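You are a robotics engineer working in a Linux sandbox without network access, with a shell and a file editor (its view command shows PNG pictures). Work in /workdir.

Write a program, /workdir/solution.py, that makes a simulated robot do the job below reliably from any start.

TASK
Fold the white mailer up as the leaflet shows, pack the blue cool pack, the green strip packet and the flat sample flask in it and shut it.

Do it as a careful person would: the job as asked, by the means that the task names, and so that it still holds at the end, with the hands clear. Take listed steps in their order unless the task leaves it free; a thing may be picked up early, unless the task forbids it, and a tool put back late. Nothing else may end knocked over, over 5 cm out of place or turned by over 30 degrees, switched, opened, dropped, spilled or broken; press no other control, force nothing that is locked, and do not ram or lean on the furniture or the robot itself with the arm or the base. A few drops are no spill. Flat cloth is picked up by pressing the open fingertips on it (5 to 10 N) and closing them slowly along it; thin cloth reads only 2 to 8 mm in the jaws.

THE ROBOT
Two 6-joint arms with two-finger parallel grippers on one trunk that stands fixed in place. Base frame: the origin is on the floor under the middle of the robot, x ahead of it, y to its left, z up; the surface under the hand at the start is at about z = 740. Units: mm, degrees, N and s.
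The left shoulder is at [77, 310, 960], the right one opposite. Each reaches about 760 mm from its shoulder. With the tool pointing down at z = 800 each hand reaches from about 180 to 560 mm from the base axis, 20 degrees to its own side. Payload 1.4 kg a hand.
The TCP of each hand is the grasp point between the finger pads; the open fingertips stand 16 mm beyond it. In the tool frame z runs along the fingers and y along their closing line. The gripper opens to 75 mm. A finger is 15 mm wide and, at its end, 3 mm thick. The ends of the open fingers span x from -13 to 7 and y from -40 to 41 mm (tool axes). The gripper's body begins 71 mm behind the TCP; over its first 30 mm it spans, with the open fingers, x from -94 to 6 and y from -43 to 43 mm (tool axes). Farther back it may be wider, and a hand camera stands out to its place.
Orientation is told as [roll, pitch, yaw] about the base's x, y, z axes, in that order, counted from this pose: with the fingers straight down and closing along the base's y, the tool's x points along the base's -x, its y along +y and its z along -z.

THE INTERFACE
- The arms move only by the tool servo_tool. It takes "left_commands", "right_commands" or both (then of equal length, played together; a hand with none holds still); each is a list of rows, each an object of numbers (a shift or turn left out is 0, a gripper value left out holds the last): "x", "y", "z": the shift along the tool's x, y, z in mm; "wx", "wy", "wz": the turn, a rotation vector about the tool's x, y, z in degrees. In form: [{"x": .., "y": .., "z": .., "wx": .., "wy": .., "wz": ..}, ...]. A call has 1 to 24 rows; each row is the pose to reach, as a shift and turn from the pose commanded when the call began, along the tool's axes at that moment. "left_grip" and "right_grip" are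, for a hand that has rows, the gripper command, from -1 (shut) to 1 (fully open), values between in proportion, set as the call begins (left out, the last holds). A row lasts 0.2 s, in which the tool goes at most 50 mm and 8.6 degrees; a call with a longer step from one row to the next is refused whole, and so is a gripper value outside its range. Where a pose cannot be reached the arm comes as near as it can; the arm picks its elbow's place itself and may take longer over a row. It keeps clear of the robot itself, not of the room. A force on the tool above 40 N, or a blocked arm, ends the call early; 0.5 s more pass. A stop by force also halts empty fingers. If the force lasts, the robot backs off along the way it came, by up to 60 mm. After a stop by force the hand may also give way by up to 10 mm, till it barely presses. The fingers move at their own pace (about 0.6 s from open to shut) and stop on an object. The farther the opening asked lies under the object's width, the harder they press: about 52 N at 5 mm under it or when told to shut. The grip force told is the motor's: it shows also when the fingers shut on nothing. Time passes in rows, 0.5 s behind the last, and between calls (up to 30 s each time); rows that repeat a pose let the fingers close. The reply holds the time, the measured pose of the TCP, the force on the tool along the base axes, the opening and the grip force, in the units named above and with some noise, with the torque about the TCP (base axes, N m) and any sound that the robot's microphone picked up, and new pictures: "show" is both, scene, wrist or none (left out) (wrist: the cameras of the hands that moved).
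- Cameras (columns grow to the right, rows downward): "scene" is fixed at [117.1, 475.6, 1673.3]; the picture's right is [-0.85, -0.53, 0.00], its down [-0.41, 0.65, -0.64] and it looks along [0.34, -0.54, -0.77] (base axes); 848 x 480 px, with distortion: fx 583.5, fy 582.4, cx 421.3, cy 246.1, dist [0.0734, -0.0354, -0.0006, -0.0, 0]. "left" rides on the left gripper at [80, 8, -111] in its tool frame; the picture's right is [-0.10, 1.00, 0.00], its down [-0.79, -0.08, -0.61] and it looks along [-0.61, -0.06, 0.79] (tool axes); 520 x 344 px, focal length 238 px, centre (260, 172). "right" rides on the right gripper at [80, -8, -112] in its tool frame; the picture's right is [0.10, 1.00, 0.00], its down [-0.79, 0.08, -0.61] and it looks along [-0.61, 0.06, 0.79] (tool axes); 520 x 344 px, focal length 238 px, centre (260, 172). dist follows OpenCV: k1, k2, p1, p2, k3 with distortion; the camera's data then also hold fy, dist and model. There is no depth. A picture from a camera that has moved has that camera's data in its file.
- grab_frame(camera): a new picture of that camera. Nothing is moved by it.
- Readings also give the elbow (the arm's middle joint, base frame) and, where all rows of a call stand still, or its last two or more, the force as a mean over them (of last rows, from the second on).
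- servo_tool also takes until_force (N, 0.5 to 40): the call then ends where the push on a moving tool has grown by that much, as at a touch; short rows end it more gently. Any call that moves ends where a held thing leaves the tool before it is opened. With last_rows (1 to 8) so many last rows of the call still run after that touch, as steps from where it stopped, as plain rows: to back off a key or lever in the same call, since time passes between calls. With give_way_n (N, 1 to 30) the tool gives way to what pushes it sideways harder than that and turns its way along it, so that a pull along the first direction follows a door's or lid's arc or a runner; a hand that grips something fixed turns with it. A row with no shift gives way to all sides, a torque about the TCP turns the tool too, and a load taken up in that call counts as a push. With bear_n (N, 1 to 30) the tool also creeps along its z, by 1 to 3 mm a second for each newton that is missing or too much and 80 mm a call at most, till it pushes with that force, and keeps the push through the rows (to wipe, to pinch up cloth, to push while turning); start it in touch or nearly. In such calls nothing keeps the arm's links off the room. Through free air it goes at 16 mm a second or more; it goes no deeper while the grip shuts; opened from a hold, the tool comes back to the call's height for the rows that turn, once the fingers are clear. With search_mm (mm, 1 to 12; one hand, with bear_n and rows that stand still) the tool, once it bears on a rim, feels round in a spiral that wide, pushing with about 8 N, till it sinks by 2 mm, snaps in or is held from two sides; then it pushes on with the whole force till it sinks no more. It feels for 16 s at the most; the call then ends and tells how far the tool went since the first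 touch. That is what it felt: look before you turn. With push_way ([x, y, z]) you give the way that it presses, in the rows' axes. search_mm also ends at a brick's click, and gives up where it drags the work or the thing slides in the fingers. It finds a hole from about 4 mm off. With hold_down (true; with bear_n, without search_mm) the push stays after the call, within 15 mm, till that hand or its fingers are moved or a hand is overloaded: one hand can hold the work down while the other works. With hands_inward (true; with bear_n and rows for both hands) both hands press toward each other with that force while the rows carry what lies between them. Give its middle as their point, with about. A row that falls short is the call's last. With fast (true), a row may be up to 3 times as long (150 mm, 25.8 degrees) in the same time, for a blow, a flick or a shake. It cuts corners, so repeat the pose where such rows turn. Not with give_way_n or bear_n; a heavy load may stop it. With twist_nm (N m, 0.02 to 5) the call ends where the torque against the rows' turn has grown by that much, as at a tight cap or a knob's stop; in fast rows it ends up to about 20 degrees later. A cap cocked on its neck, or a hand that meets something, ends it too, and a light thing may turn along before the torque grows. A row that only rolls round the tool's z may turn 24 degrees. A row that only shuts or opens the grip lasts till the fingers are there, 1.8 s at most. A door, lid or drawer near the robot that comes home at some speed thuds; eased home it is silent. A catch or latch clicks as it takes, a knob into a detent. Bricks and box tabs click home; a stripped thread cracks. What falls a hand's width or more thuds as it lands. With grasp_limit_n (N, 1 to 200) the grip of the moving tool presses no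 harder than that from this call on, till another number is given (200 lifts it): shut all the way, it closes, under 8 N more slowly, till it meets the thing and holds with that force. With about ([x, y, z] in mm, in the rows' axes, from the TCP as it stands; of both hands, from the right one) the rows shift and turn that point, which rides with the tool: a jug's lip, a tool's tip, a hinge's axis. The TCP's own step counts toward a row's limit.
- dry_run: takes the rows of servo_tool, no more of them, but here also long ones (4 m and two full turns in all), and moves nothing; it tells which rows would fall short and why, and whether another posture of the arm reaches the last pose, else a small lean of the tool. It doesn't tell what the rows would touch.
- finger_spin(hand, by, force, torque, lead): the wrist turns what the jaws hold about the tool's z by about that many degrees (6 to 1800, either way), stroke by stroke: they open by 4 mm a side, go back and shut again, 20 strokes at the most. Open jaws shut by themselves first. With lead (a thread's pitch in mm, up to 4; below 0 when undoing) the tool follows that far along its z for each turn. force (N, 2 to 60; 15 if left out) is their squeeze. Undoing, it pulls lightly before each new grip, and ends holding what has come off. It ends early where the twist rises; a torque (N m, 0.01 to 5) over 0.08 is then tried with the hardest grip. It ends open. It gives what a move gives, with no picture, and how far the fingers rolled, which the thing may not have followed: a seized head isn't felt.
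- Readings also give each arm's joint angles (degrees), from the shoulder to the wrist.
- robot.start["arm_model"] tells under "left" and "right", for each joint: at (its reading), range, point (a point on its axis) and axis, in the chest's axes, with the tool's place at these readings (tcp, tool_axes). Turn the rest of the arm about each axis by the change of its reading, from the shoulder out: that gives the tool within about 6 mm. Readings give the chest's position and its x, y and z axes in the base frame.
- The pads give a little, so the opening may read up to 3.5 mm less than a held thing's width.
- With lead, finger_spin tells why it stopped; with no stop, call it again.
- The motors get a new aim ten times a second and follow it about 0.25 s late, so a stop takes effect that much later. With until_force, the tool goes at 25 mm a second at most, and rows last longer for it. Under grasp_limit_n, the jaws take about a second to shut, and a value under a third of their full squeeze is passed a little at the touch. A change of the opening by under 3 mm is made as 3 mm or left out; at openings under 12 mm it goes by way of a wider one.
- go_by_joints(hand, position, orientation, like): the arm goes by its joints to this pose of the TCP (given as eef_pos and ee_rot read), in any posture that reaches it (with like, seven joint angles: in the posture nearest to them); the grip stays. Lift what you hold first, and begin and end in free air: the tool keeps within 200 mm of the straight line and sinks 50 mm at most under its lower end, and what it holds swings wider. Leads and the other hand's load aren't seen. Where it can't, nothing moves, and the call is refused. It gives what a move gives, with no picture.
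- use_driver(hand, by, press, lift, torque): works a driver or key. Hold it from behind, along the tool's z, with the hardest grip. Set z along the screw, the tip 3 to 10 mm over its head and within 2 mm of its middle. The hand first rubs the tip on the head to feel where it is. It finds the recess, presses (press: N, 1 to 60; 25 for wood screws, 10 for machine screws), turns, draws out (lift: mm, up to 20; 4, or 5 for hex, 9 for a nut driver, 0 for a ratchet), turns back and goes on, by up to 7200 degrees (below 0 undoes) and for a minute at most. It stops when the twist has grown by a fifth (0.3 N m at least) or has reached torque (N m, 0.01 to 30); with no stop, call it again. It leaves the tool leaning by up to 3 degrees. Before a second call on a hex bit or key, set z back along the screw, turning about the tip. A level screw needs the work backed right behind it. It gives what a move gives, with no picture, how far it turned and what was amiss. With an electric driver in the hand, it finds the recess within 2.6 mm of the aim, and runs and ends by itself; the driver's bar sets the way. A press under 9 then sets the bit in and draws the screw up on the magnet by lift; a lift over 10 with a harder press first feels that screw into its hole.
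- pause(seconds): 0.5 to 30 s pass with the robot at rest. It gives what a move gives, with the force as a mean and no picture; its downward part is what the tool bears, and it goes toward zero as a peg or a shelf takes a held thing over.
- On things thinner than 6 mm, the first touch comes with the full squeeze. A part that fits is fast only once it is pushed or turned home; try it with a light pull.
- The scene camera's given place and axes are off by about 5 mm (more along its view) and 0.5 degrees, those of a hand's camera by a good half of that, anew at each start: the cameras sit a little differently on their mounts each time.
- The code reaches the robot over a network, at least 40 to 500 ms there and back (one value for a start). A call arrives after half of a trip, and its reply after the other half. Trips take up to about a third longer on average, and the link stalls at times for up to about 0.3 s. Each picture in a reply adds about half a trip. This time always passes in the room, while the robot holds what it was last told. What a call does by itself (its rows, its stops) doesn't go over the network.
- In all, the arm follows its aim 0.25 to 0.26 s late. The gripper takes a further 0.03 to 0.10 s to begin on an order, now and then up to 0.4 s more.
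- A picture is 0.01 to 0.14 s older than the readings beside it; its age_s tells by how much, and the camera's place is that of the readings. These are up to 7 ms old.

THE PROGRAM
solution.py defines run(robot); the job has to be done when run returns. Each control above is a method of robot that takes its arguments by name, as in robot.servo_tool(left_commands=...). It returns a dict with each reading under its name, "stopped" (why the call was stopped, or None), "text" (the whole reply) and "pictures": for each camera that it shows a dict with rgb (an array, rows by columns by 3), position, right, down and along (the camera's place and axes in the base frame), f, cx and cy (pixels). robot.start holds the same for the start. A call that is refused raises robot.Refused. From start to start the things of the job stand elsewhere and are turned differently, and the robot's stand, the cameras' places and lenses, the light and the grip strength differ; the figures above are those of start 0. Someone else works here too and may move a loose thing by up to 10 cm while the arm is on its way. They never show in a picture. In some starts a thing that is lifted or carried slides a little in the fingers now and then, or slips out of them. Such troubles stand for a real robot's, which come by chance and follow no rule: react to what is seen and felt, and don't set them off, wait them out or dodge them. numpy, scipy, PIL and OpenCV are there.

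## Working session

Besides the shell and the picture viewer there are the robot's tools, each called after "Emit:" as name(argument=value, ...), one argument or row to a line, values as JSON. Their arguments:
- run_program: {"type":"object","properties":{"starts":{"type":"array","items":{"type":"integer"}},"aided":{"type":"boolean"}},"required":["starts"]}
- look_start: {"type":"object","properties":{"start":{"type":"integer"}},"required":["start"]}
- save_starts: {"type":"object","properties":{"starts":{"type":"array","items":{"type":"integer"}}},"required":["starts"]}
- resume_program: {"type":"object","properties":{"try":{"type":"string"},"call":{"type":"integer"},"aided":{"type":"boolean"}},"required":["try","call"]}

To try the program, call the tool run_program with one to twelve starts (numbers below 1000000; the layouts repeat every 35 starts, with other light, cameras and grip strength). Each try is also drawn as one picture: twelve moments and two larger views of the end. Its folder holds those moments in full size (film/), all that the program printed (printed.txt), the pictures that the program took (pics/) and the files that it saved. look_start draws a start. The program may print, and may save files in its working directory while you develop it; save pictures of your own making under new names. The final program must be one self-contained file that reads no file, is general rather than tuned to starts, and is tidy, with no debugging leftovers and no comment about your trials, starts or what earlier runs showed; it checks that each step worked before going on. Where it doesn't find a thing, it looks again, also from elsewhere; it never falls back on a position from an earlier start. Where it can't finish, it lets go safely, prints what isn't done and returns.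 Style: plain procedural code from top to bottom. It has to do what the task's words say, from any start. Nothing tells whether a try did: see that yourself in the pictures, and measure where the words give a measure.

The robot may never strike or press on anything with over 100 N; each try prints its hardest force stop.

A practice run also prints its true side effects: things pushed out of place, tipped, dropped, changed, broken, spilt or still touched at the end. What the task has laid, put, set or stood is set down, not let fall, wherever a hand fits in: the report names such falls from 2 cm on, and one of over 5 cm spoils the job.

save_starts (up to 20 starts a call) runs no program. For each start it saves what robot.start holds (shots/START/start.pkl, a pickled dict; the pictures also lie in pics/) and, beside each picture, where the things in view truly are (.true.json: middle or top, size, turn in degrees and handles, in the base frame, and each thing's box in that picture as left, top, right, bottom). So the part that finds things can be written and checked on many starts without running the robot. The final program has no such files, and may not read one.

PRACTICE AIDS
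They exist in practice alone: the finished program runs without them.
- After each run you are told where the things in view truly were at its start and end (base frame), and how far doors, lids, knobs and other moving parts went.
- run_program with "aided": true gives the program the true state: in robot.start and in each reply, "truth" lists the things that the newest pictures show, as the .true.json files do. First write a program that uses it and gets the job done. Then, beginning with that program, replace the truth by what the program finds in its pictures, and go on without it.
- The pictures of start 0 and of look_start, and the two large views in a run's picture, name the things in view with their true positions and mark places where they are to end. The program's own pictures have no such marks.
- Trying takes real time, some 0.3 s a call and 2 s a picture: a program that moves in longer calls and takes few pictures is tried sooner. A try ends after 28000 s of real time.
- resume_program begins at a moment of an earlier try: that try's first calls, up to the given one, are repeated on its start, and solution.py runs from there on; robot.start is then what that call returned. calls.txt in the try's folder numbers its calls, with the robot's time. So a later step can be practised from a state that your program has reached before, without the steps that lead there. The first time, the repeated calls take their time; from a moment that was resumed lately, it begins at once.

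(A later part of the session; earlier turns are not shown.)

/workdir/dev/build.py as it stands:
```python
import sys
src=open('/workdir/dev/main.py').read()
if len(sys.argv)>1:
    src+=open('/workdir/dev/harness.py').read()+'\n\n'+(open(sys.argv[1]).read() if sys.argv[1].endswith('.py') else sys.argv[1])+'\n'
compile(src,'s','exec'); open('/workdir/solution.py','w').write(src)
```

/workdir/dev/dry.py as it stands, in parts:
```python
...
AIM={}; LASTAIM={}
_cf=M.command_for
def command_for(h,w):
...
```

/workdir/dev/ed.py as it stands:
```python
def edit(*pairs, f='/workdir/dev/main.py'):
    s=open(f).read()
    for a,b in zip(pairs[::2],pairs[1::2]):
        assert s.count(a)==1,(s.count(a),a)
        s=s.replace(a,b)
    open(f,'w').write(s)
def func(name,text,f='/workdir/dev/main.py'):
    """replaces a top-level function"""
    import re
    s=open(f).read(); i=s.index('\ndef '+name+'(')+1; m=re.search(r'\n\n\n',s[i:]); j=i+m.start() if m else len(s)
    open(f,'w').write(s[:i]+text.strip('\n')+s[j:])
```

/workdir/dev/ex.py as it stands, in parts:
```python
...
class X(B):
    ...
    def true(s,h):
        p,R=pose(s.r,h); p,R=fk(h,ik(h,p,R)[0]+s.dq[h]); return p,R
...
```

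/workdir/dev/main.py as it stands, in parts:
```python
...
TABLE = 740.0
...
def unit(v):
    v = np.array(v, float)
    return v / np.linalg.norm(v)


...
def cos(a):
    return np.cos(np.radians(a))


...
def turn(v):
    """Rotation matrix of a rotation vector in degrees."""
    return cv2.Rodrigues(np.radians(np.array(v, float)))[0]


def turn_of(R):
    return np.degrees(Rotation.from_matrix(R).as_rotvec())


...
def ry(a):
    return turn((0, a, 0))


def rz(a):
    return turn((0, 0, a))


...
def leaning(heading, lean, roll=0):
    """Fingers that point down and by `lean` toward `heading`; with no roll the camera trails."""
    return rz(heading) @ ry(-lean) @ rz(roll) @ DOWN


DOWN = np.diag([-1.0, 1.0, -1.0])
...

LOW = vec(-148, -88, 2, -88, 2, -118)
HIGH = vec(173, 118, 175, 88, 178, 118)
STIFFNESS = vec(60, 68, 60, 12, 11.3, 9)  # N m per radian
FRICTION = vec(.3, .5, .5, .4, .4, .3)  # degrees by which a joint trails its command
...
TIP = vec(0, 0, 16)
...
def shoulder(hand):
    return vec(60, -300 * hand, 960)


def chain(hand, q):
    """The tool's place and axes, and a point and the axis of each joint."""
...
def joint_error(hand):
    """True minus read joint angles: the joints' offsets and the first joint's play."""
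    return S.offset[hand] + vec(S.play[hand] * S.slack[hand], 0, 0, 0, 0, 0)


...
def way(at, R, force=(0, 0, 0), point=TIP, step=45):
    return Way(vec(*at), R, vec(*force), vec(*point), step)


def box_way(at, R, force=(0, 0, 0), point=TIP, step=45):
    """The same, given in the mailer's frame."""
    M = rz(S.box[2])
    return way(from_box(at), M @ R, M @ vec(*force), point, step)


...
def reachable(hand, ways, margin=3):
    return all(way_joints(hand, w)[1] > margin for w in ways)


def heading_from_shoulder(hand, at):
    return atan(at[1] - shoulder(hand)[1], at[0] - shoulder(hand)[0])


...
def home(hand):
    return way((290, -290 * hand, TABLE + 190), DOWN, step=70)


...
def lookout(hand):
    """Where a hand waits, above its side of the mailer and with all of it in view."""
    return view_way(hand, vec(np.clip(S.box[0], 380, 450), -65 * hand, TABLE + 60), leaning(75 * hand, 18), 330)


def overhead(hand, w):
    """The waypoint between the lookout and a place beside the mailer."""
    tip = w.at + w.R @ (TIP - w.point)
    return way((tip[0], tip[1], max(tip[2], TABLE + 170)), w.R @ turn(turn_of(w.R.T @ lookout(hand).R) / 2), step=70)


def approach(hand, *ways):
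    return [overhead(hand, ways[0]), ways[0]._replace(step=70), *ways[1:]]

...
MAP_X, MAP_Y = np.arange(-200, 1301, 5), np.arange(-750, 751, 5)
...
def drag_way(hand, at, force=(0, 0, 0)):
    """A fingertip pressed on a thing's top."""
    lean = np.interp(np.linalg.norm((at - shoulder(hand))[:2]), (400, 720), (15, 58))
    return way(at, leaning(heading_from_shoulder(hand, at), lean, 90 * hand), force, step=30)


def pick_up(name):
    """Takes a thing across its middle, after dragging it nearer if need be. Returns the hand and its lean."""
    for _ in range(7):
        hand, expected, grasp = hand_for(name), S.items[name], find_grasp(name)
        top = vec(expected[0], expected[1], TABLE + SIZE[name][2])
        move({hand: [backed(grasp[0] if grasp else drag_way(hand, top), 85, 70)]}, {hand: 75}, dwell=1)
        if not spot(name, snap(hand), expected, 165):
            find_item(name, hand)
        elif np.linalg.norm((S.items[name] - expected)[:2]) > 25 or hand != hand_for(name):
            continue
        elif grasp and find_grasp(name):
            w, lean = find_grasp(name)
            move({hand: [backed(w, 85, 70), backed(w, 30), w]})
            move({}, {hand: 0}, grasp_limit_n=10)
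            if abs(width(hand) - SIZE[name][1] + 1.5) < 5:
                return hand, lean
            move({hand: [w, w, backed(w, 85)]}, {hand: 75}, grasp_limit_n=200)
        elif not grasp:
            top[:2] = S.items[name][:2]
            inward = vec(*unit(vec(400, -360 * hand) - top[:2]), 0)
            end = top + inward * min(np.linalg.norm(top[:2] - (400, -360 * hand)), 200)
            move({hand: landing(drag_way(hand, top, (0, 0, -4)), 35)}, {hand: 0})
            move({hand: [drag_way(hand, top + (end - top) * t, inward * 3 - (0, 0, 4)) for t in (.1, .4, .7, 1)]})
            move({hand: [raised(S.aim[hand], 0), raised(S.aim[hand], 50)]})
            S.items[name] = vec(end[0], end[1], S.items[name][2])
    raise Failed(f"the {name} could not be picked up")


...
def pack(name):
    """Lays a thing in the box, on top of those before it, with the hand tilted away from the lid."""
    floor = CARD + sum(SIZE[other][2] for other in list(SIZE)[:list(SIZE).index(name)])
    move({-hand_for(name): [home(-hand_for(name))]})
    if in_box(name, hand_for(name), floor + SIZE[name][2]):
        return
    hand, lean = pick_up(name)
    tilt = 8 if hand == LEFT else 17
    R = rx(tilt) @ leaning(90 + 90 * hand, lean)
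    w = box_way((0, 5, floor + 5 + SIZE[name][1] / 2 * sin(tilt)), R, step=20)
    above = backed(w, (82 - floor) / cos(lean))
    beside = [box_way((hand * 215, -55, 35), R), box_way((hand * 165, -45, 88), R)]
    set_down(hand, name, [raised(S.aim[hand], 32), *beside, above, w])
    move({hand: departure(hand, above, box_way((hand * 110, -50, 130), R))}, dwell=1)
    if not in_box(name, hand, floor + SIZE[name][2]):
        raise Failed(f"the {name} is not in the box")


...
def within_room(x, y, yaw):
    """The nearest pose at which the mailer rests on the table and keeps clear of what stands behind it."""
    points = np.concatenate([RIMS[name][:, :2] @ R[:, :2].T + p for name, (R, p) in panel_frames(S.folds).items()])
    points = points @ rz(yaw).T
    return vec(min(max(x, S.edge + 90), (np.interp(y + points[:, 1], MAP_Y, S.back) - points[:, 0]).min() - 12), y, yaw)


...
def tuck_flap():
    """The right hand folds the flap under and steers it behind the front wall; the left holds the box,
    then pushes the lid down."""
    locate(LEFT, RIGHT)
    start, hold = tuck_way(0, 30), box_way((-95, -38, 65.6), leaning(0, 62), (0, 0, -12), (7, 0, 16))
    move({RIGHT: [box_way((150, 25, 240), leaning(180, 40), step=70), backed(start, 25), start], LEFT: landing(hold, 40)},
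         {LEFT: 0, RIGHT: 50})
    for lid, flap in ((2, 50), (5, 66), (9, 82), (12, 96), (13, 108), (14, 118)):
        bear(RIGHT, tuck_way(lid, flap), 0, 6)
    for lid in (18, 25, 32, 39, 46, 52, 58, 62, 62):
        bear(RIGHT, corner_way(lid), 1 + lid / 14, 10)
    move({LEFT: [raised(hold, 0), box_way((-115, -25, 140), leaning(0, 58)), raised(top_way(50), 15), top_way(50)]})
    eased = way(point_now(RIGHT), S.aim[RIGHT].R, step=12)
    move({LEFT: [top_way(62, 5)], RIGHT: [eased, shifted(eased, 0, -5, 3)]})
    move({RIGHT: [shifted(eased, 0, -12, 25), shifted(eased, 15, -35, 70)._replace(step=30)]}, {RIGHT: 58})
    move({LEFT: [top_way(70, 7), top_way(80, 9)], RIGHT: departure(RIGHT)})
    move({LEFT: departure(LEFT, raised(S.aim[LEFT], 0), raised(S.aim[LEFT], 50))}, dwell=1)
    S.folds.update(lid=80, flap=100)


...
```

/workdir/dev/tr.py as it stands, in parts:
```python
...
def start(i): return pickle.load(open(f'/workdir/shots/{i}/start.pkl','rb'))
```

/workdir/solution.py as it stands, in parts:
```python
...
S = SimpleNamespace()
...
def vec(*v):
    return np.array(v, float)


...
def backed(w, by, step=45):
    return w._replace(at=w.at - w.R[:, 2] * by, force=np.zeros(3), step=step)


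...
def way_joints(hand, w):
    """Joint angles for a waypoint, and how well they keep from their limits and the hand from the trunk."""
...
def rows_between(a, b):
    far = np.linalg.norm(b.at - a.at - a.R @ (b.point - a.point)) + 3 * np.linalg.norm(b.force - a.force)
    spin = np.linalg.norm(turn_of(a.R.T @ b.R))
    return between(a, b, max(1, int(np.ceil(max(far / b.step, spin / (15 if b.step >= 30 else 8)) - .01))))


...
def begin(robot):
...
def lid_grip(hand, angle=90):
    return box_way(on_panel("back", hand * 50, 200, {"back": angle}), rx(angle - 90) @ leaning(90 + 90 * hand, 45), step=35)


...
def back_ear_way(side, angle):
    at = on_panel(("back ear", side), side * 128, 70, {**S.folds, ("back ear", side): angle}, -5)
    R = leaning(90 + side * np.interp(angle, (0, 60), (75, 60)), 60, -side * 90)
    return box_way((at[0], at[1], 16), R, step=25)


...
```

```bash
cd /workdir/dev && python - <<'E'
from ed import *
func('overhead','''
def overhead(hand, w):
    """The waypoint between the lookout and a place beside the mailer."""
    tip, spin = w.at + w.R @ (TIP - w.point), turn_of(w.R.T @ lookout(hand).R)
    ways = [way((tip[0], tip[1], max(tip[2], TABLE + 170)), w.R @ turn(spin * share), step=70)
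            for share in (.5, .4, .3, .2, .1, 0)]
    return next((w for w in ways if reachable(hand, [w], 10)), ways[-1])
''')
edit("beside = [box_way((hand * 215, -55, 35), R), box_way((hand * 165, -45, 88), R)]",
     "beside = [box_way((hand * 205, -45, 40), R), box_way((hand * 165, -45, 88), R)]",
     "box_way((150, 25, 240), leaning(180, 40), step=70)", "box_way((130, 20, 235), leaning(180, 42), step=70)")
E
python build.py "LAST=99" && for a in "27 230 720" "3 140 605" "19 365 860" "14 330 820"; do echo "== $a"; python dry.py $a; done
```

```text
== 27 230 720
27 sim time 515 calls 359 
== 3 140 605
pick_up:840 (4) {'left': (-4, 4, array([ 29,  -5, 170,   3,  93, -72]))} 
crease_front:1092 (8) {'left': (2, 6, array([ 66,  62,  49,  73, 124,  40]))} gap (10, 6, 'wrist')
3 sim time 523 calls 364 
== 19 365 860
fold_back_ear:1157 (12) {'right': (1, 5, array([  2,  64,  28,  87,  41, -17]))} 
steady:1022 (7) {'right': (0, 3, array([  8,  65,  18,  87,  44, -78]))} 
fold_back_ear:1157 (12) {'left': (1, 5, array([  2,  64,  27,  87,  41, -17]))} 
steady:1022 (5) {'right': (0, 2, array([ 20,  57,  18,  87,  62, -67]))} 
tuck_flap:1297 (8) {'right': (2, 5, array([ 27,  53,  27,  80,  64, -60]))} 
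19 sim time 524 calls 364 
== 14 330 820
steady:1022 (7) {'right': (1, 3, array([  9,  49,  41,  87,  44, -77]))} 
steady:1022 (5) {'right': (2, 3, array([ 21,  43,  39,  86,  62, -65]))} 
14 sim time 516 calls 359 
```

```bash
cd /workdir/dev && cat > /tmp/t1.py <<'E'
import sys; sys.path.insert(0,'/workdir'); 
import solution as M, numpy as np, pickle
from solution import *
class R: start=pickle.load(open('/workdir/shots/19/start.pkl','rb'))
begin(R)
for x in (395,455):
  S.box=vec(x,0,-80); S.folds.update(back=83,front=85)
  for side,w in ((1,backed(back_ear_way(1,-50),70)),(1,backed(lid_grip(1),105))):
    print(x,'target',w.at,way_joints(side,w))
    o=overhead(side,w); L=lookout(side)
    for a,b in ((L,o),(o,w._replace(step=70))):
        for r in rows_between(a,b): print('   ',r.at,*way_joints(side,r))
        print()
E
python /tmp/t1.py
```

```text
395 target [ 492.2 -156.4  791. ] (array([-2.2, 59. , 78.4, 37.7, 30.1,  5.6]), np.float64(28.120452858632724))
    [ 392.  -142.4  957.5] [ 19.6  18.8  83.9  68.3  69.  -43.6] 19.716177283717414
    [ 417.1 -145.9  945.7] [ 14.2  27.1  76.5  70.4  61.9 -38.9] 17.554693212317844
    [ 442.1 -149.4  933.8] [  9.6  35.5  68.7  72.6  55.1 -33.3] 15.387406942879409
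    [ 467.1 -152.9  921.9] [  5.7  43.9  60.7  74.4  48.5 -26.9] 13.57903884885917
    [ 492.2 -156.4  910. ] [  2.4  52.   52.9  75.3  42.3 -19.2] 12.715652583527813

    [ 492.2 -156.4  850.5] [-0.1 53.8 68.1 57.2 35.9 -8.2] 28.51065716802978
    [ 492.2 -156.4  791. ] [-2.2 59.  78.4 37.7 30.1  5.6] 28.120452858632746

395 target [ 469.8 -113.   961.5] (array([ 12. ,  38.1,  59.3,  80.6,  45. , -87.2]), np.float64(7.4232481843908715))
    [ 418.4 -126.   965.5] [ 21.1  21.1  79.2  67.7  68.2 -57.5] 20.253580276549428
    [ 469.8 -113.   961.5] [ 17.4  34.2  61.8  73.6  60.1 -66.9] 14.39510215569318

    [ 469.8 -113.   961.5] [ 14.6  35.2  61.8  75.6  52.3 -76.3] 12.38239509662742
    [ 469.8 -113.   961.5] [ 12.   38.1  59.3  80.6  45.  -87.2] 7.4232481843908715

455 target [ 552.2 -156.4  791. ] (array([-1.9, 74.6, 46.2, 53.9, 30.1,  6.1]), np.float64(10.259618882138795))
    [ 440.6 -141.4  960.9] [ 17.4  30.7  66.1  75.1  68.5 -45.7] 12.870997575136158
    [ 459.2 -143.9  952.4] [ 13.   38.8  56.7  79.3  61.5 -39.8] 8.723400152989967
    [ 477.8 -146.4  944. ] [  9.1  47.1  47.   83.1  54.6 -33.3] 4.855135093369228
    [ 496.4 -148.9  935.5] [  5.6  55.4  37.2  86.4  48.  -26.1] 1.6158693570796459
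    [ 515.  -151.4  927. ] [  2.6  63.2  28.4  88.1  41.6 -17.5] -0.12736951376558636
    [ 533.6 -153.9  918.5] [ 0.1 68.1 25.3 85.2 35.6 -7.1] 1.308571675816097
    [ 552.2 -156.4  910. ] [-1.9 67.5 33.2 74.  30.1  6.1] 3.704874501070492

    [ 552.2 -156.4  850.5] [-1.9 69.  43.7 62.  30.1  6.1] 8.72904237658787
    [ 552.2 -156.4  791. ] [-1.9 74.6 46.2 53.9 30.1  6.1] 10.259618882138795

455 target [ 529.8 -113.   961.5] (array([ 10.6,  63.6,  13.8, 102.1,  45. , -89.2]), np.float64(-14.088935126552713))
    [ 457.9 -130.3  966.8] [ 17.6  30.2  65.8  73.3  65.1 -63. ] 14.7461326209974
    [ 493.8 -121.6  964.2] [ 13.7  42.2  49.   81.6  54.6 -75.3] 6.43593357961997
    [ 529.8 -113.   961.5] [ 10.6  63.6  13.8 102.1  45.  -89.2] -14.088935126552713

    [ 529.8 -113.   961.5] [ 10.6  63.6  13.8 102.1  45.  -89.2] -14.088935126552713
```

```bash
cd /workdir/dev && sed -n 840p ../solution.py && python - <<'E'
import json
for N in range(35):
    T={}
    for c in ('scene','left','right'):
        j=json.load(open(f'/workdir/shots/{N}/pics/000_{c}.true.json'))
        for t in (j if isinstance(j,list) else j.get('things',j)): T.setdefault(t['name'],t)
    s=f'{N:2d}'
    for k in ('white mailer','blue cool pack','green strip packet','flat sample flask','leaflet'):
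        t=T.get(k) or next((v for n,v in T.items() if k in n),None)
        s+=' | '+(f"{t['centre'][0]:4.0f} {t['centre'][1]:4.0f} {t['yaw']:4.0f}" if t else '   -    -    -')
    print(s)
print(list(T))
E
```

```text
            move({hand: landing(drag_way(hand, top, (0, 0, -4)), 35)}, {hand: 0})
 0 |  420  -94 -112 |  429  237  178 |  625  145   70 |  694 -312 -169 |    -    -    -
 1 |  395  110  -55 |  709  254  -98 |  406  349 -130 |  489 -204  113 |    -    -    -
 2 |  455   37   80 |  306  298 -115 |  602  346 -111 |  416 -283 -128 |    -    -    -
 3 |  294    7 -129 |  237  263  132 |  366  312   23 |  329 -313  -64 |    -    -    -
 4 |  394   80 -132 |  296  416   -9 |  520  350  -56 |  484 -298   97 |    -    -    -
 5 |  320 -156  -80 |  537  252  121 |  326  151 -141 |  329 -542 -136 |    -    -    -
 6 |  469  -62  -73 |  675  328  172 |  532  204  -81 |  645 -347  -29 |    -    -    -
 7 |  515  -50   97 |  448  238   82 |  761  259  -21 |  605 -370  -60 |    -    -    -
 8 |  343   58 -116 |  480  454  -20 |  303  295 -115 |  331 -315  -95 |    -    -    -
 9 |  402  105 -114 |  536  377  -99 |  647  204   -1 |  475 -175  -46 |    -    -    -
10 |  430  -51 -118 |  491  363    0 |  652  174  -30 |  389 -328 -170 |    -    -    -
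11 |  504 -131  -35 |  454  190  109 |  575  226   23 |  396 -358  -68 |    -    -    -
12 |  353   -3  -74 |  326  355 -172 |  515  226  -27 |  291 -236 -113 |    -    -    -
13 |  416   67 -119 |  559  408  104 |  389  290 -141 |  624 -252 -162 |    -    -    -
14 |  438   51  -99 |  451  452   69 |  591  350  177 |  603 -181 -144 |    -    -    -
15 |  356   65 -171 |  279  321 -135 |  458  334   86 |  443 -327  -47 |    -    -    -
16 |  430   62  -73 |  516  318   86 |  663  276 -154 |  430 -237  130 |    -    -    -
17 |  425   38  -82 |  463  330 -112 |  657  262  -84 |  520 -272 -148 |    -    -    -
18 |  434   48 -110 |  429  306 -122 |  690  268  -68 |  636 -213  -96 |    -    -    -
19 |  521    0   52 |  504  442   -2 |  706  363  -98 |  468 -361  -88 |    -    -    -
20 |  500  -54  174 |  402  226  175 |  549  171 -155 |  662 -361 -101 |    -    -    -
21 |  365  -31  -84 |  347  325   82 |  449  249  -41 |  422 -344  -16 |    -    -    -
22 |  511   34  151 |  467  399   70 |  549  344 -100 |  399 -317 -169 |    -    -    -
23 |  534   11   61 |  399  300  146 |  539  259 -172 |  454 -451  -26 |    -    -    -
24 |  311   34  -89 |  307  365   22 |  428  276   46 |  335 -309    4 |    -    -    -
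25 |  423  -61    6 |  232  287  -71 |  375  379 -163 |  476 -264   25 |    -    -    -
26 |  311   -5  144 |  285  477   79 |  481  416 -172 |  396 -304  -10 |    -    -    -
27 |  361   37  -91 |  421  439   39 |  592  240 -155 |  461 -242   96 |    -    -    -
28 |  405   18  -80 |  535  317  147 |  355  341  129 |  568 -223  -14 |    -    -    -
29 |  412   99  -87 |  550  395  -17 |  656  317 -178 |  646 -191  110 |    -    -    -
30 |  442  -31 -125 |  461  384  123 |  673  236 -112 |  520 -358  -56 |    -    -    -
31 |  361  -77  -91 |  489  157  132 |  405  282    7 |  468 -433   13 |    -    -    -
32 |  366  -64  -49 |  511  259   53 |  377  331  178 |  344 -275  -24 |    -    -    -
33 |  326  113 -108 |  261  358  136 |  494  306   57 |  412 -165   56 |    -    -    -
34 |  377  -13 -107 |  367  416   72 |  558  314   95 |  503 -287  120 |    -    -    -
['white mailer', 'blue cool pack', 'white mailer inside', 'green strip packet', 'flat sample flask', 'white mailer right outer wall', 'white mailer right front ear', 'white mailer right wall top', 'white mailer left front ear', 'white mailer front wall', 'white mailer left inner wall', 'white mailer left wall top', 'white mailer right inner wall', 'white mailer right back ear', 'white mailer left outer wall', 'white mailer back wall']
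```

```bash
cd /workdir/dev && python - <<'E'
from ed import *
func('command_for','''
def within_reach(hand, w):
    """The waypoint, with the fingers leant away from the shoulder as far as the arm needs to get there."""
    M = rz(heading_from_shoulder(hand, w.at))
    for lean in range(0, 31, 2):
        leant = w._replace(R=M @ ry(-lean) @ M.T @ w.R)
        q = way_joints(hand, leant)[0]
        if q[2] > 24 and q[3] < 84:
            return leant
    return w


def command_for(hand, w):
    """The pose to command so that the soft, rubbing, miscalibrated arm gets to a waypoint with its force."""
    q = way_joints(hand, within_reach(hand, w))[0]
    points, axes = chain(hand, q)[2:]
    give = np.degrees(np.cross(axes, (w.at - points) / 1000) @ w.force / STIFFNESS)
    S.drift[hand] = np.clip(S.drift[hand] + (q - S.last_joints[hand]) / .4, -1, 1)
    S.last_joints[hand] = q
    S.slack[hand] = np.clip(-S.drift[hand][0] - give[0] / .15, -1, 1)
    return chain(hand, np.clip(q + give + FRICTION * S.drift[hand] - joint_error(hand), LOW + 1, HIGH - 1))[:2]
''')
edit("LOW = vec(-148, -88, 2, -88, 2, -118)","LOW = vec(-148, -88, 17, -88, 2, -118)",
"lean = np.interp(np.linalg.norm((at - shoulder(hand))[:2]), (400, 720), (15, 58))","lean = np.interp(np.linalg.norm((at - shoulder(hand))[:2]), (180, 400, 720), (-20, 15, 58))",
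"""            inward = vec(*unit(vec(400, -360 * hand) - top[:2]), 0)
            end = top + inward * min(np.linalg.norm(top[:2] - (400, -360 * hand)), 200)
""","""            handy = vec(max(400, S.edge + 90), -360 * hand, top[2])
            inward = unit(handy - top)
            end = top + inward * min(np.linalg.norm(handy - top), 200)
""",
"return way((290, -290 * hand, TABLE + 190), DOWN, step=70)","return way((290, -320 * hand, TABLE + 190), DOWN, step=70)",
"""    return vec(min(max(x, S.edge + 90), (np.interp(y + points[:, 1], MAP_Y, S.back) - points[:, 0]).min() - 12), y, yaw)""",
"""    farthest = (np.interp(y + points[:, 1], MAP_Y, S.back) - points[:, 0]).min() - 12
    return vec(min(max(x, S.edge + 75 + 15 * abs(cos(yaw))), farthest), y, yaw)""")
E
python build.py "LAST=99" && for a in "27 230 720" "3 140 605" "19 365 860" "14 330 820" "25 140 600"; do echo "== $a"; python dry.py $a; done; nproc
```

```text
== 27 230 720
27 sim time 514 calls 359 
== 3 140 605
crease_front:1102 (8) {'left': (2, 6, array([ 66,  62,  49,  73, 124,  40]))} 
3 sim time 523 calls 364 
== 19 365 860
19 sim time 524 calls 364 
== 14 330 820
14 sim time 515 calls 359 
== 25 140 600
crease_front:1102 (8) {'left': (2, 6, array([ 67,  58,  57,  68, 124,  37]))} 
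25 sim time 510 calls 358 
2
```

Emit:
run_program(
  starts=[27,3,19,7,1,0],
  aided=true,
)

```text
start 27: the program ran to its end; ended at 92 s after 104 calls; force stops 0; side effects: none; picture: runs/053_start27/film.png
truly, at the start (base frame, mm): white mailer middle [361.0, 37.0, 741.0], turned -91.0 degrees; blue cool pack middle [421.0, 439.0, 748.0], turned 39.0 degrees; white mailer inside top [365.0, 37.0, 743.0], turned -91.0 degrees; green strip packet middle [592.0, 240.0, 748.0], turned -155.0 degrees; flat sample flask middle [461.0, -242.0, 750.0], turned 96.0 degrees; white mailer left inner wall middle [364.0, 236.0, 741.0], turned to 0.0 degrees (shut 90.0, open 0.0); white mailer right outer wall middle [359.0, -93.0, 741.0], turned to -0.0 degrees (shut 90.0, open 0.0); white mailer right front ear middle [275.0, -80.0, 741.0], turned to -0.0 degrees (shut 90.0, open 0.0); white mailer right wall top middle [359.0, -128.0, 741.0], turned to 0.0 degrees (shut 90.0, open 0.0); white mailer left wall top middle [363.0, 202.0, 741.0], turned to 0.0 degrees (shut 90.0, open 0.0); white mailer right inner wall middle [358.0, -162.0, 741.0], turned to 0.0 degrees (shut 90.0, open 0.0); white mailer left outer wall middle [363.0, 167.0, 741.0], turned to -0.0 degrees (shut 90.0, open 0.0); white mailer right back ear middle [443.0, -83.0, 741.0], turned to 0.0 degrees (shut 90.0, open 0.0); white mailer front wall middle [276.0, 38.0, 741.0], turned to 0.0 degrees (shut 90.0, open 0.0); white mailer left front ear middle [278.0, 157.0, 741.0], turned to -0.0 degrees (shut 90.0, open 0.0); white mailer left back ear middle [447.0, 155.0, 741.0], turned to 0.0 degrees (shut 90.0, open 0.0)
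truly, at the end (base frame, mm): white mailer middle [361.0, 37.0, 741.0], turned -91.0 degrees; blue cool pack middle [421.0, 439.0, 748.0], turned 39.0 degrees; white mailer inside top [365.0, 37.0, 743.0], turned -91.0 degrees; green strip packet middle [592.0, 240.0, 748.0], turned -155.0 degrees; flat sample flask middle [461.0, -242.0, 750.0], turned 96.0 degrees; white mailer left outer wall middle [363.0, 167.0, 741.0], turned to -0.0 degrees (shut 90.0, open 0.0); white mailer right inner wall middle [358.0, -162.0, 741.0], turned to 0.0 degrees (shut 90.0, open 0.0); white mailer right wall top middle [359.0, -128.0, 741.0], turned to 0.0 degrees (shut 90.0, open 0.0); white mailer left wall top middle [363.0, 202.0, 741.0], turned to 0.0 degrees (shut 90.0, open 0.0); white mailer right outer wall middle [359.0, -93.0, 741.0], turned to -0.0 degrees (shut 90.0, open 0.0); white mailer left front ear middle [278.0, 157.0, 741.0], turned to -0.0 degrees (shut 90.0, open 0.0); white mailer left back ear middle [447.0, 155.0, 741.0], turned to 0.0 degrees (shut 90.0, open 0.0); white mailer left inner wall middle [364.0, 236.0, 741.0], turned to 0.0 degrees (shut 90.0, open 0.0); white mailer right front ear middle [275.0, -80.0, 741.0], turned to -0.0 degrees (shut 90.0, open 0.0); white mailer right back ear middle [443.0, -83.0, 741.0], turned to 0.0 degrees (shut 90.0, open 0.0); white mailer front wall middle [276.0, 38.0, 741.0], turned to 0.0 degrees (shut 90.0, open 0.0)
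truly, parts that move: white mailer left inner wall turns from 90 (shut) to 0 (open) degrees: 0 at the start, 0 to 0 on the way, 0 at the end; white mailer right outer wall turns from 90 (shut) to 0 (open) degrees: -0 at the start, -0 to -0 on the way, -0 at the end; white mailer right front ear turns from 90 (shut) to 0 (open) degrees: -0 at the start, -0 to -0 on the way, -0 at the end; white mailer right wall top turns from 90 (shut) to 0 (open) degrees: 0 at the start, 0 to 0 on the way, 0 at the end; white mailer left wall top turns from 90 (shut) to 0 (open) degrees: 0 at the start, 0 to 0 on the way, 0 at the end; white mailer right inner wall turns from 90 (shut) to 0 (open) degrees: 0 at the start, 0 to 0 on the way, 0 at the end; white mailer left outer wall turns from 90 (shut) to 0 (open) degrees: -0 at the start, -0 to -0 on the way, -0 at the end; white mailer right back ear turns from 90 (shut) to 0 (open) degrees: 0 at the start, 0 to 0 on the way, 0 at the end
Could not find the things to pack: the flask was not seen
Could not find the things to pack: the flask was not seen
Could not find the things to pack: the flask was not seen

start 3: the program ran to its end; ended at 102 s after 110 calls; force stops 0; side effects: none; picture: runs/053_start3/film.png
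truly, at the start (base frame, mm): white mailer middle [294.0, 7.0, 741.0], turned -129.0 degrees; blue cool pack middle [237.0, 263.0, 748.0], turned 132.0 degrees; white mailer inside top [297.0, 4.0, 743.0], turned -129.0 degrees; green strip packet middle [366.0, 312.0, 748.0], turned 23.0 degrees; flat sample flask middle [329.0, -313.0, 750.0], turned -64.0 degrees; white mailer right outer wall middle [212.0, -94.0, 741.0], turned to -0.0 degrees (shut 90.0, open 0.0); white mailer right back ear middle [284.0, -138.0, 741.0], turned to 0.0 degrees (shut 90.0, open 0.0); white mailer left front ear middle [303.0, 152.0, 741.0], turned to -0.0 degrees (shut 90.0, open 0.0); white mailer right wall top middle [190.0, -121.0, 741.0], turned to 0.0 degrees (shut 90.0, open 0.0); white mailer back wall middle [360.0, -47.0, 741.0], turned to -0.0 degrees (shut 90.0, open 0.0); white mailer right inner wall middle [168.0, -148.0, 741.0], turned to 0.0 degrees (shut 90.0, open 0.0); white mailer front wall middle [227.0, 61.0, 741.0], turned to 0.0 degrees (shut 90.0, open 0.0); white mailer left outer wall middle [376.0, 108.0, 741.0], turned to -0.0 degrees (shut 90.0, open 0.0); white mailer left wall top middle [398.0, 135.0, 741.0], turned to 0.0 degrees (shut 90.0, open 0.0); white mailer right lid wing middle [356.0, -186.0, 741.0], turned to 0.0 degrees (shut 90.0, open 0.0); white mailer left inner wall middle [419.0, 161.0, 741.0], turned to 0.0 degrees (shut 90.0, open 0.0)
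truly, at the end (base frame, mm): white mailer middle [294.0, 7.0, 741.0], turned -129.0 degrees; blue cool pack middle [237.0, 263.0, 748.0], turned 132.0 degrees; white mailer inside top [297.0, 4.0, 743.0], turned -129.0 degrees; green strip packet middle [366.0, 312.0, 748.0], turned 23.0 degrees; flat sample flask middle [329.0, -313.0, 750.0], turned -64.0 degrees; white mailer left outer wall middle [376.0, 108.0, 741.0], turned to -0.0 degrees (shut 90.0, open 0.0); white mailer left front ear middle [303.0, 152.0, 741.0], turned to -0.0 degrees (shut 90.0, open 0.0); white mailer left wall top middle [398.0, 135.0, 741.0], turned to 0.0 degrees (shut 90.0, open 0.0); white mailer left inner wall middle [419.0, 161.0, 741.0], turned to 0.0 degrees (shut 90.0, open 0.0); white mailer right back ear middle [284.0, -138.0, 741.0], turned to 0.0 degrees (shut 90.0, open 0.0); white mailer lid middle [425.0, -100.0, 741.0], turned to -0.0 degrees (shut 90.0, open 0.0); white mailer back wall middle [360.0, -47.0, 741.0], turned to -0.0 degrees (shut 90.0, open 0.0); white mailer left back ear middle [434.0, 46.0, 741.0], turned to 0.0 degrees (shut 90.0, open 0.0); white mailer tuck flap middle [487.0, -151.0, 741.0], turned to -0.0 degrees (shut 90.0, open 0.0); white mailer front wall middle [227.0, 61.0, 741.0], turned to 0.0 degrees (shut 90.0, open 0.0); white mailer right outer wall middle [212.0, -94.0, 741.0], turned to -0.0 degrees (shut 90.0, open 0.0)
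truly, parts that move: white mailer right outer wall turns from 90 (shut) to 0 (open) degrees: -0 at the start, -0 to -0 on the way, -0 at the end; white mailer right back ear turns from 90 (shut) to 0 (open) degrees: 0 at the start, 0 to 0 on the way, 0 at the end; white mailer left front ear turns from 90 (shut) to 0 (open) degrees: -0 at the start, -0 to -0 on the way, -0 at the end; white mailer right wall top turns from 90 (shut) to 0 (open) degrees: 0 at the start, 0 to 0 on the way, 0 at the end; white mailer back wall turns from 90 (shut) to 0 (open) degrees: -0 at the start, -0 to -0 on the way, -0 at the end; white mailer right inner wall turns from 90 (shut) to 0 (open) degrees: 0 at the start, 0 to 0 on the way, 0 at the end; white mailer front wall turns from 90 (shut) to 0 (open) degrees: 0 at the start, 0 to 0 on the way, 0 at the end; white mailer left outer wall turns from 90 (shut) to 0 (open) degrees: -0 at the start, -0 to -0 on the way, -0 at the end
Could not find the things to pack: the flask was not seen
Could not find the things to pack: the flask was not seen
Could not find the things to pack: the flask was not seen

start 19: the program ran to its end; ended at 123 s after 116 calls; force stops 0; side effects: none; picture: runs/053_start19/film.png
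truly, at the start (base frame, mm): white mailer middle [521.0, 0.0, 741.0], turned 52.0 degrees; blue cool pack middle [504.0, 442.0, 748.0], turned -2.0 degrees; white mailer inside top [518.0, 2.0, 743.0], turned 52.0 degrees; green strip packet middle [706.0, 363.0, 748.0], turned -98.0 degrees; flat sample flask middle [468.0, -361.0, 750.0], turned -88.0 degrees; white mailer tuck flap middle [325.0, 154.0, 741.0], turned to -0.0 degrees (shut 90.0, open 0.0); white mailer lid middle [388.0, 104.0, 741.0], turned to -0.0 degrees (shut 90.0, open 0.0); white mailer left lid wing middle [319.0, 18.0, 741.0], turned to 0.0 degrees (shut 90.0, open 0.0); white mailer right lid wing middle [456.0, 191.0, 741.0], turned to 0.0 degrees (shut 90.0, open 0.0); white mailer left back ear middle [381.0, -42.0, 741.0], turned to 0.0 degrees (shut 90.0, open 0.0); white mailer left inner wall middle [398.0, -157.0, 741.0], turned to 0.0 degrees (shut 90.0, open 0.0); white mailer back wall middle [454.0, 53.0, 741.0], turned to -0.0 degrees (shut 90.0, open 0.0); white mailer left wall top middle [419.0, -130.0, 741.0], turned to 0.0 degrees (shut 90.0, open 0.0); white mailer left outer wall middle [441.0, -103.0, 741.0], turned to -0.0 degrees (shut 90.0, open 0.0); white mailer right back ear middle [528.0, 145.0, 741.0], turned to 0.0 degrees (shut 90.0, open 0.0); white mailer left front ear middle [514.0, -146.0, 741.0], turned to -0.0 degrees (shut 90.0, open 0.0)
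truly, at the end (base frame, mm): white mailer middle [521.0, 0.0, 741.0], turned 52.0 degrees; blue cool pack middle [504.0, 442.0, 748.0], turned -2.0 degrees; white mailer inside top [518.0, 2.0, 743.0], turned 52.0 degrees; green strip packet middle [706.0, 363.0, 748.0], turned -98.0 degrees; white mailer lid middle [388.0, 104.0, 741.0], turned to -0.0 degrees (shut 90.0, open 0.0); white mailer left inner wall middle [398.0, -157.0, 741.0], turned to 0.0 degrees (shut 90.0, open 0.0); white mailer left wall top middle [419.0, -130.0, 741.0], turned to 0.0 degrees (shut 90.0, open 0.0); white mailer right lid wing middle [456.0, 191.0, 741.0], turned to 0.0 degrees (shut 90.0, open 0.0); white mailer left outer wall middle [441.0, -103.0, 741.0], turned to -0.0 degrees (shut 90.0, open 0.0); white mailer back wall middle [454.0, 53.0, 741.0], turned to -0.0 degrees (shut 90.0, open 0.0); white mailer right back ear middle [528.0, 145.0, 741.0], turned to 0.0 degrees (shut 90.0, open 0.0); white mailer tuck flap middle [325.0, 154.0, 741.0], turned to -0.0 degrees (shut 90.0, open 0.0); white mailer left front ear middle [514.0, -146.0, 741.0], turned to -0.0 degrees (shut 90.0, open 0.0); white mailer left back ear middle [381.0, -42.0, 741.0], turned to 0.0 degrees (shut 90.0, open 0.0); white mailer left lid wing middle [319.0, 18.0, 741.0], turned to 0.0 degrees (shut 90.0, open 0.0); white mailer right outer wall middle [601.0, 102.0, 741.0], turned to -0.0 degrees (shut 90.0, open 0.0)
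truly, parts that move: white mailer tuck flap turns from 90 (shut) to 0 (open) degrees: -0 at the start, -0 to -0 on the way, -0 at the end; white mailer lid turns from 90 (shut) to 0 (open) degrees: -0 at the start, -0 to -0 on the way, -0 at the end; white mailer left lid wing turns from 90 (shut) to 0 (open) degrees: 0 at the start, 0 to 0 on the way, 0 at the end; white mailer right lid wing turns from 90 (shut) to 0 (open) degrees: 0 at the start, 0 to 0 on the way, 0 at the end; white mailer left back ear turns from 90 (shut) to 0 (open) degrees: 0 at the start, 0 to 0 on the way, 0 at the end; white mailer left inner wall turns from 90 (shut) to 0 (open) degrees: 0 at the start, 0 to 0 on the way, 0 at the end; white mailer back wall turns from 90 (shut) to 0 (open) degrees: -0 at the start, -0 to -0 on the way, -0 at the end; white mailer left wall top turns from 90 (shut) to 0 (open) degrees: 0 at the start, 0 to 0 on the way, 0 at the end
Could not find the things to pack: the flask was not seen
Could not find the things to pack: the flask was not seen
Could not find the things to pack: the flask was not seen

start 7: the program ran to its end; ended at 133 s after 112 calls; force stops 0; side effects: none; picture: runs/053_start7/film.png
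truly, at the start (base frame, mm): white mailer middle [515.0, -50.0, 741.0], turned 97.0 degrees; blue cool pack middle [448.0, 238.0, 748.0], turned 82.0 degrees; white mailer inside top [511.0, -51.0, 743.0], turned 97.0 degrees; green strip packet middle [761.0, 259.0, 748.0], turned -21.0 degrees; flat sample flask middle [605.0, -370.0, 750.0], turned -60.0 degrees; white mailer left lid wing middle [361.0, -181.0, 741.0], turned to 0.0 degrees (shut 90.0, open 0.0); white mailer tuck flap middle [268.0, -82.0, 741.0], turned to -0.0 degrees (shut 90.0, open 0.0); white mailer lid middle [347.0, -72.0, 741.0], turned to -0.0 degrees (shut 90.0, open 0.0); white mailer left back ear middle [447.0, -179.0, 741.0], turned to 0.0 degrees (shut 90.0, open 0.0); white mailer back wall middle [430.0, -61.0, 741.0], turned to -0.0 degrees (shut 90.0, open 0.0); white mailer right lid wing middle [333.0, 38.0, 741.0], turned to 0.0 degrees (shut 90.0, open 0.0); white mailer right back ear middle [417.0, 57.0, 741.0], turned to 0.0 degrees (shut 90.0, open 0.0); white mailer left outer wall middle [532.0, -179.0, 741.0], turned to -0.0 degrees (shut 90.0, open 0.0); white mailer left wall top middle [536.0, -214.0, 741.0], turned to 0.0 degrees (shut 90.0, open 0.0); white mailer left inner wall middle [541.0, -248.0, 741.0], turned to 0.0 degrees (shut 90.0, open 0.0); white mailer right outer wall middle [499.0, 79.0, 741.0], turned to -0.0 degrees (shut 90.0, open 0.0)
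truly, at the end (base frame, mm): white mailer middle [515.0, -50.0, 741.0], turned 97.0 degrees; blue cool pack middle [448.0, 238.0, 748.0], turned 82.0 degrees; white mailer inside top [511.0, -51.0, 743.0], turned 97.0 degrees; green strip packet middle [761.0, 259.0, 748.0], turned -21.0 degrees; white mailer left back ear middle [447.0, -179.0, 741.0], turned to 0.0 degrees (shut 90.0, open 0.0); white mailer right inner wall middle [490.0, 147.0, 741.0], turned to 0.0 degrees (shut 90.0, open 0.0); white mailer left lid wing middle [361.0, -181.0, 741.0], turned to 0.0 degrees (shut 90.0, open 0.0); white mailer back wall middle [430.0, -61.0, 741.0], turned to -0.0 degrees (shut 90.0, open 0.0); white mailer right wall top middle [494.0, 113.0, 741.0], turned to 0.0 degrees (shut 90.0, open 0.0); white mailer right back ear middle [417.0, 57.0, 741.0], turned to 0.0 degrees (shut 90.0, open 0.0); white mailer lid middle [347.0, -72.0, 741.0], turned to -0.0 degrees (shut 90.0, open 0.0); white mailer right outer wall middle [499.0, 79.0, 741.0], turned to -0.0 degrees (shut 90.0, open 0.0); white mailer left outer wall middle [532.0, -179.0, 741.0], turned to -0.0 degrees (shut 90.0, open 0.0); white mailer left wall top middle [536.0, -214.0, 741.0], turned to 0.0 degrees (shut 90.0, open 0.0); white mailer right lid wing middle [333.0, 38.0, 741.0], turned to 0.0 degrees (shut 90.0, open 0.0); white mailer left inner wall middle [541.0, -248.0, 741.0], turned to 0.0 degrees (shut 90.0, open 0.0)
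truly, parts that move: white mailer left lid wing turns from 90 (shut) to 0 (open) degrees: 0 at the start, 0 to 0 on the way, 0 at the end; white mailer tuck flap turns from 90 (shut) to 0 (open) degrees: -0 at the start, -0 to -0 on the way, -0 at the end; white mailer lid turns from 90 (shut) to 0 (open) degrees: -0 at the start, -0 to -0 on the way, -0 at the end; white mailer left back ear turns from 90 (shut) to 0 (open) degrees: 0 at the start, 0 to 0 on the way, 0 at the end; white mailer back wall turns from 90 (shut) to 0 (open) degrees: -0 at the start, -0 to -0 on the way, -0 at the end; white mailer right lid wing turns from 90 (shut) to 0 (open) degrees: 0 at the start, 0 to 0 on the way, 0 at the end; white mailer right back ear turns from 90 (shut) to 0 (open) degrees: 0 at the start, 0 to 0 on the way, 0 at the end; white mailer left outer wall turns from 90 (shut) to 0 (open) degrees: -0 at the start, -0 to -0 on the way, -0 at the end
Could not find the things to pack: the flask was not seen
Could not find the things to pack: the flask was not seen
Could not find the things to pack: the flask was not seen

start 1: the program ran to its end; ended at 116 s after 104 calls; force stops 0; side effects: none; picture: runs/053_start1/film.png
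truly, at the start (base frame, mm): white mailer middle [395.0, 110.0, 741.0], turned -55.0 degrees; blue cool pack middle [709.0, 254.0, 748.0], turned -98.0 degrees; white mailer inside top [399.0, 112.0, 743.0], turned -55.0 degrees; green strip packet middle [406.0, 349.0, 748.0], turned -130.0 degrees; flat sample flask middle [489.0, -204.0, 750.0], turned 113.0 degrees; white mailer front wall middle [325.0, 62.0, 741.0], turned to 0.0 degrees (shut 90.0, open 0.0); white mailer right front ear middle [394.0, -35.0, 741.0], turned to -0.0 degrees (shut 90.0, open 0.0); white mailer left back ear middle [397.0, 256.0, 741.0], turned to 0.0 degrees (shut 90.0, open 0.0); white mailer left inner wall middle [282.0, 274.0, 741.0], turned to 0.0 degrees (shut 90.0, open 0.0); white mailer left wall top middle [302.0, 246.0, 741.0], turned to 0.0 degrees (shut 90.0, open 0.0); white mailer left outer wall middle [321.0, 217.0, 741.0], turned to -0.0 degrees (shut 90.0, open 0.0); white mailer left lid wing middle [472.0, 297.0, 741.0], turned to 0.0 degrees (shut 90.0, open 0.0); white mailer left front ear middle [259.0, 160.0, 741.0], turned to -0.0 degrees (shut 90.0, open 0.0); white mailer right outer wall middle [469.0, 3.0, 741.0], turned to -0.0 degrees (shut 90.0, open 0.0); white mailer back wall middle [466.0, 159.0, 741.0], turned to -0.0 degrees (shut 90.0, open 0.0); white mailer right wall top middle [489.0, -25.0, 741.0], turned to 0.0 degrees (shut 90.0, open 0.0)
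truly, at the end (base frame, mm): white mailer middle [395.0, 110.0, 741.0], turned -55.0 degrees; blue cool pack middle [709.0, 254.0, 748.0], turned -98.0 degrees; white mailer inside top [399.0, 112.0, 743.0], turned -55.0 degrees; green strip packet middle [406.0, 349.0, 748.0], turned -130.0 degrees; flat sample flask middle [489.0, -204.0, 750.0], turned 113.0 degrees; white mailer front wall middle [325.0, 62.0, 741.0], turned to 0.0 degrees (shut 90.0, open 0.0); white mailer left outer wall middle [321.0, 217.0, 741.0], turned to -0.0 degrees (shut 90.0, open 0.0); white mailer back wall middle [466.0, 159.0, 741.0], turned to -0.0 degrees (shut 90.0, open 0.0); white mailer left front ear middle [259.0, 160.0, 741.0], turned to -0.0 degrees (shut 90.0, open 0.0); white mailer right front ear middle [394.0, -35.0, 741.0], turned to -0.0 degrees (shut 90.0, open 0.0); white mailer left back ear middle [397.0, 256.0, 741.0], turned to 0.0 degrees (shut 90.0, open 0.0); white mailer left wall top middle [302.0, 246.0, 741.0], turned to 0.0 degrees (shut 90.0, open 0.0); white mailer left inner wall middle [282.0, 274.0, 741.0], turned to 0.0 degrees (shut 90.0, open 0.0); white mailer right outer wall middle [469.0, 3.0, 741.0], turned to -0.0 degrees (shut 90.0, open 0.0); white mailer right inner wall middle [509.0, -54.0, 741.0], turned to 0.0 degrees (shut 90.0, open 0.0); white mailer right wall top middle [489.0, -25.0, 741.0], turned to 0.0 degrees (shut 90.0, open 0.0)
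truly, parts that move: white mailer front wall turns from 90 (shut) to 0 (open) degrees: 0 at the start, 0 to 0 on the way, 0 at the end; white mailer right front ear turns from 90 (shut) to 0 (open) degrees: -0 at the start, -0 to -0 on the way, -0 at the end; white mailer left back ear turns from 90 (shut) to 0 (open) degrees: 0 at the start, 0 to 0 on the way, 0 at the end; white mailer left inner wall turns from 90 (shut) to 0 (open) degrees: 0 at the start, 0 to 0 on the way, 0 at the end; white mailer left wall top turns from 90 (shut) to 0 (open) degrees: 0 at the start, 0 to 0 on the way, 0 at the end; white mailer left outer wall turns from 90 (shut) to 0 (open) degrees: -0 at the start, -0 to -0 on the way, -0 at the end; white mailer left lid wing turns from 90 (shut) to 0 (open) degrees: 0 at the start, 0 to 0 on the way, 0 at the end; white mailer left front ear turns from 90 (shut) to 0 (open) degrees: -0 at the start, -0 to -0 on the way, -0 at the end
Could not find the things to pack: the flask was not seen
Could not find the things to pack: the flask was not seen
Could not find the things to pack: the flask was not seen

start 0: the program ran to its end; ended at 192 s after 149 calls; force stops 0; side effects: none; picture: runs/053_start0/film.png
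truly, at the start (base frame, mm): white mailer middle [420.0, -94.0, 741.0], turned -112.0 degrees; blue cool pack middle [429.0, 237.0, 748.0], turned 178.0 degrees; white mailer inside top [424.0, -95.0, 743.0], turned -112.0 degrees; green strip packet middle [625.0, 145.0, 748.0], turned 70.0 degrees; flat sample flask middle [694.0, -312.0, 750.0], turned -169.0 degrees; white mailer right front ear middle [298.0, -172.0, 741.0], turned to -0.0 degrees (shut 90.0, open 0.0); white mailer front wall middle [341.0, -62.0, 741.0], turned to 0.0 degrees (shut 90.0, open 0.0); white mailer right outer wall middle [371.0, -214.0, 741.0], turned to -0.0 degrees (shut 90.0, open 0.0); white mailer right wall top middle [358.0, -247.0, 741.0], turned to 0.0 degrees (shut 90.0, open 0.0); white mailer right inner wall middle [346.0, -278.0, 741.0], turned to 0.0 degrees (shut 90.0, open 0.0); white mailer right back ear middle [454.0, -235.0, 741.0], turned to 0.0 degrees (shut 90.0, open 0.0); white mailer back wall middle [500.0, -126.0, 741.0], turned to -0.0 degrees (shut 90.0, open 0.0); white mailer left front ear middle [387.0, 48.0, 741.0], turned to -0.0 degrees (shut 90.0, open 0.0); white mailer left outer wall middle [469.0, 27.0, 741.0], turned to -0.0 degrees (shut 90.0, open 0.0); white mailer left wall top middle [482.0, 59.0, 741.0], turned to 0.0 degrees (shut 90.0, open 0.0); white mailer right lid wing middle [536.0, -260.0, 741.0], turned to 0.0 degrees (shut 90.0, open 0.0)
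truly, at the end (base frame, mm): white mailer middle [420.0, -94.0, 741.0], turned -112.0 degrees; blue cool pack middle [429.0, 413.0, 748.0], turned -180.0 degrees; white mailer inside top [424.0, -95.0, 743.0], turned -112.0 degrees; green strip packet middle [496.0, 268.0, 760.0], turned 81.0 degrees; flat sample flask middle [694.0, -312.0, 750.0], turned -169.0 degrees; white mailer right outer wall middle [371.0, -214.0, 741.0], turned to -0.0 degrees (shut 90.0, open 0.0); white mailer front wall middle [341.0, -62.0, 741.0], turned to 0.0 degrees (shut 90.0, open 0.0); white mailer right front ear middle [298.0, -172.0, 741.0], turned to -0.0 degrees (shut 90.0, open 0.0); white mailer left front ear middle [387.0, 48.0, 741.0], turned to -0.0 degrees (shut 90.0, open 0.0); white mailer right wall top middle [358.0, -247.0, 741.0], turned to 0.0 degrees (shut 90.0, open 0.0); white mailer back wall middle [500.0, -126.0, 741.0], turned to -0.0 degrees (shut 90.0, open 0.0); white mailer right back ear middle [454.0, -235.0, 741.0], turned to 0.0 degrees (shut 90.0, open 0.0); white mailer left inner wall middle [495.0, 91.0, 741.0], turned to 0.0 degrees (shut 90.0, open 0.0); white mailer left wall top middle [482.0, 59.0, 741.0], turned to 0.0 degrees (shut 90.0, open 0.0); white mailer right inner wall middle [346.0, -278.0, 741.0], turned to 0.0 degrees (shut 90.0, open 0.0); white mailer left outer wall middle [469.0, 27.0, 741.0], turned to -0.0 degrees (shut 90.0, open 0.0)
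truly, parts that move: white mailer right front ear turns from 90 (shut) to 0 (open) degrees: -0 at the start, -0 to -0 on the way, -0 at the end; white mailer front wall turns from 90 (shut) to 0 (open) degrees: 0 at the start, 0 to 0 on the way, 0 at the end; white mailer right outer wall turns from 90 (shut) to 0 (open) degrees: -0 at the start, -0 to -0 on the way, -0 at the end; white mailer right wall top turns from 90 (shut) to 0 (open) degrees: 0 at the start, 0 to 0 on the way, 0 at the end; white mailer right inner wall turns from 90 (shut) to 0 (open) degrees: 0 at the start, 0 to 0 on the way, 0 at the end; white mailer right back ear turns from 90 (shut) to 0 (open) degrees: 0 at the start, 0 to 0 on the way, 0 at the end; white mailer back wall turns from 90 (shut) to 0 (open) degrees: -0 at the start, -0 to -0 on the way, -0 at the end; white mailer left front ear turns from 90 (shut) to 0 (open) degrees: -0 at the start, -0 to -0 on the way, -0 at the end
Could not lay the strip packet aside: the strip packet could not be picked up
Could not lay the strip packet aside: the strip packet could not be picked up
Could not lay the strip packet aside: the strip packet could not be picked up
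```

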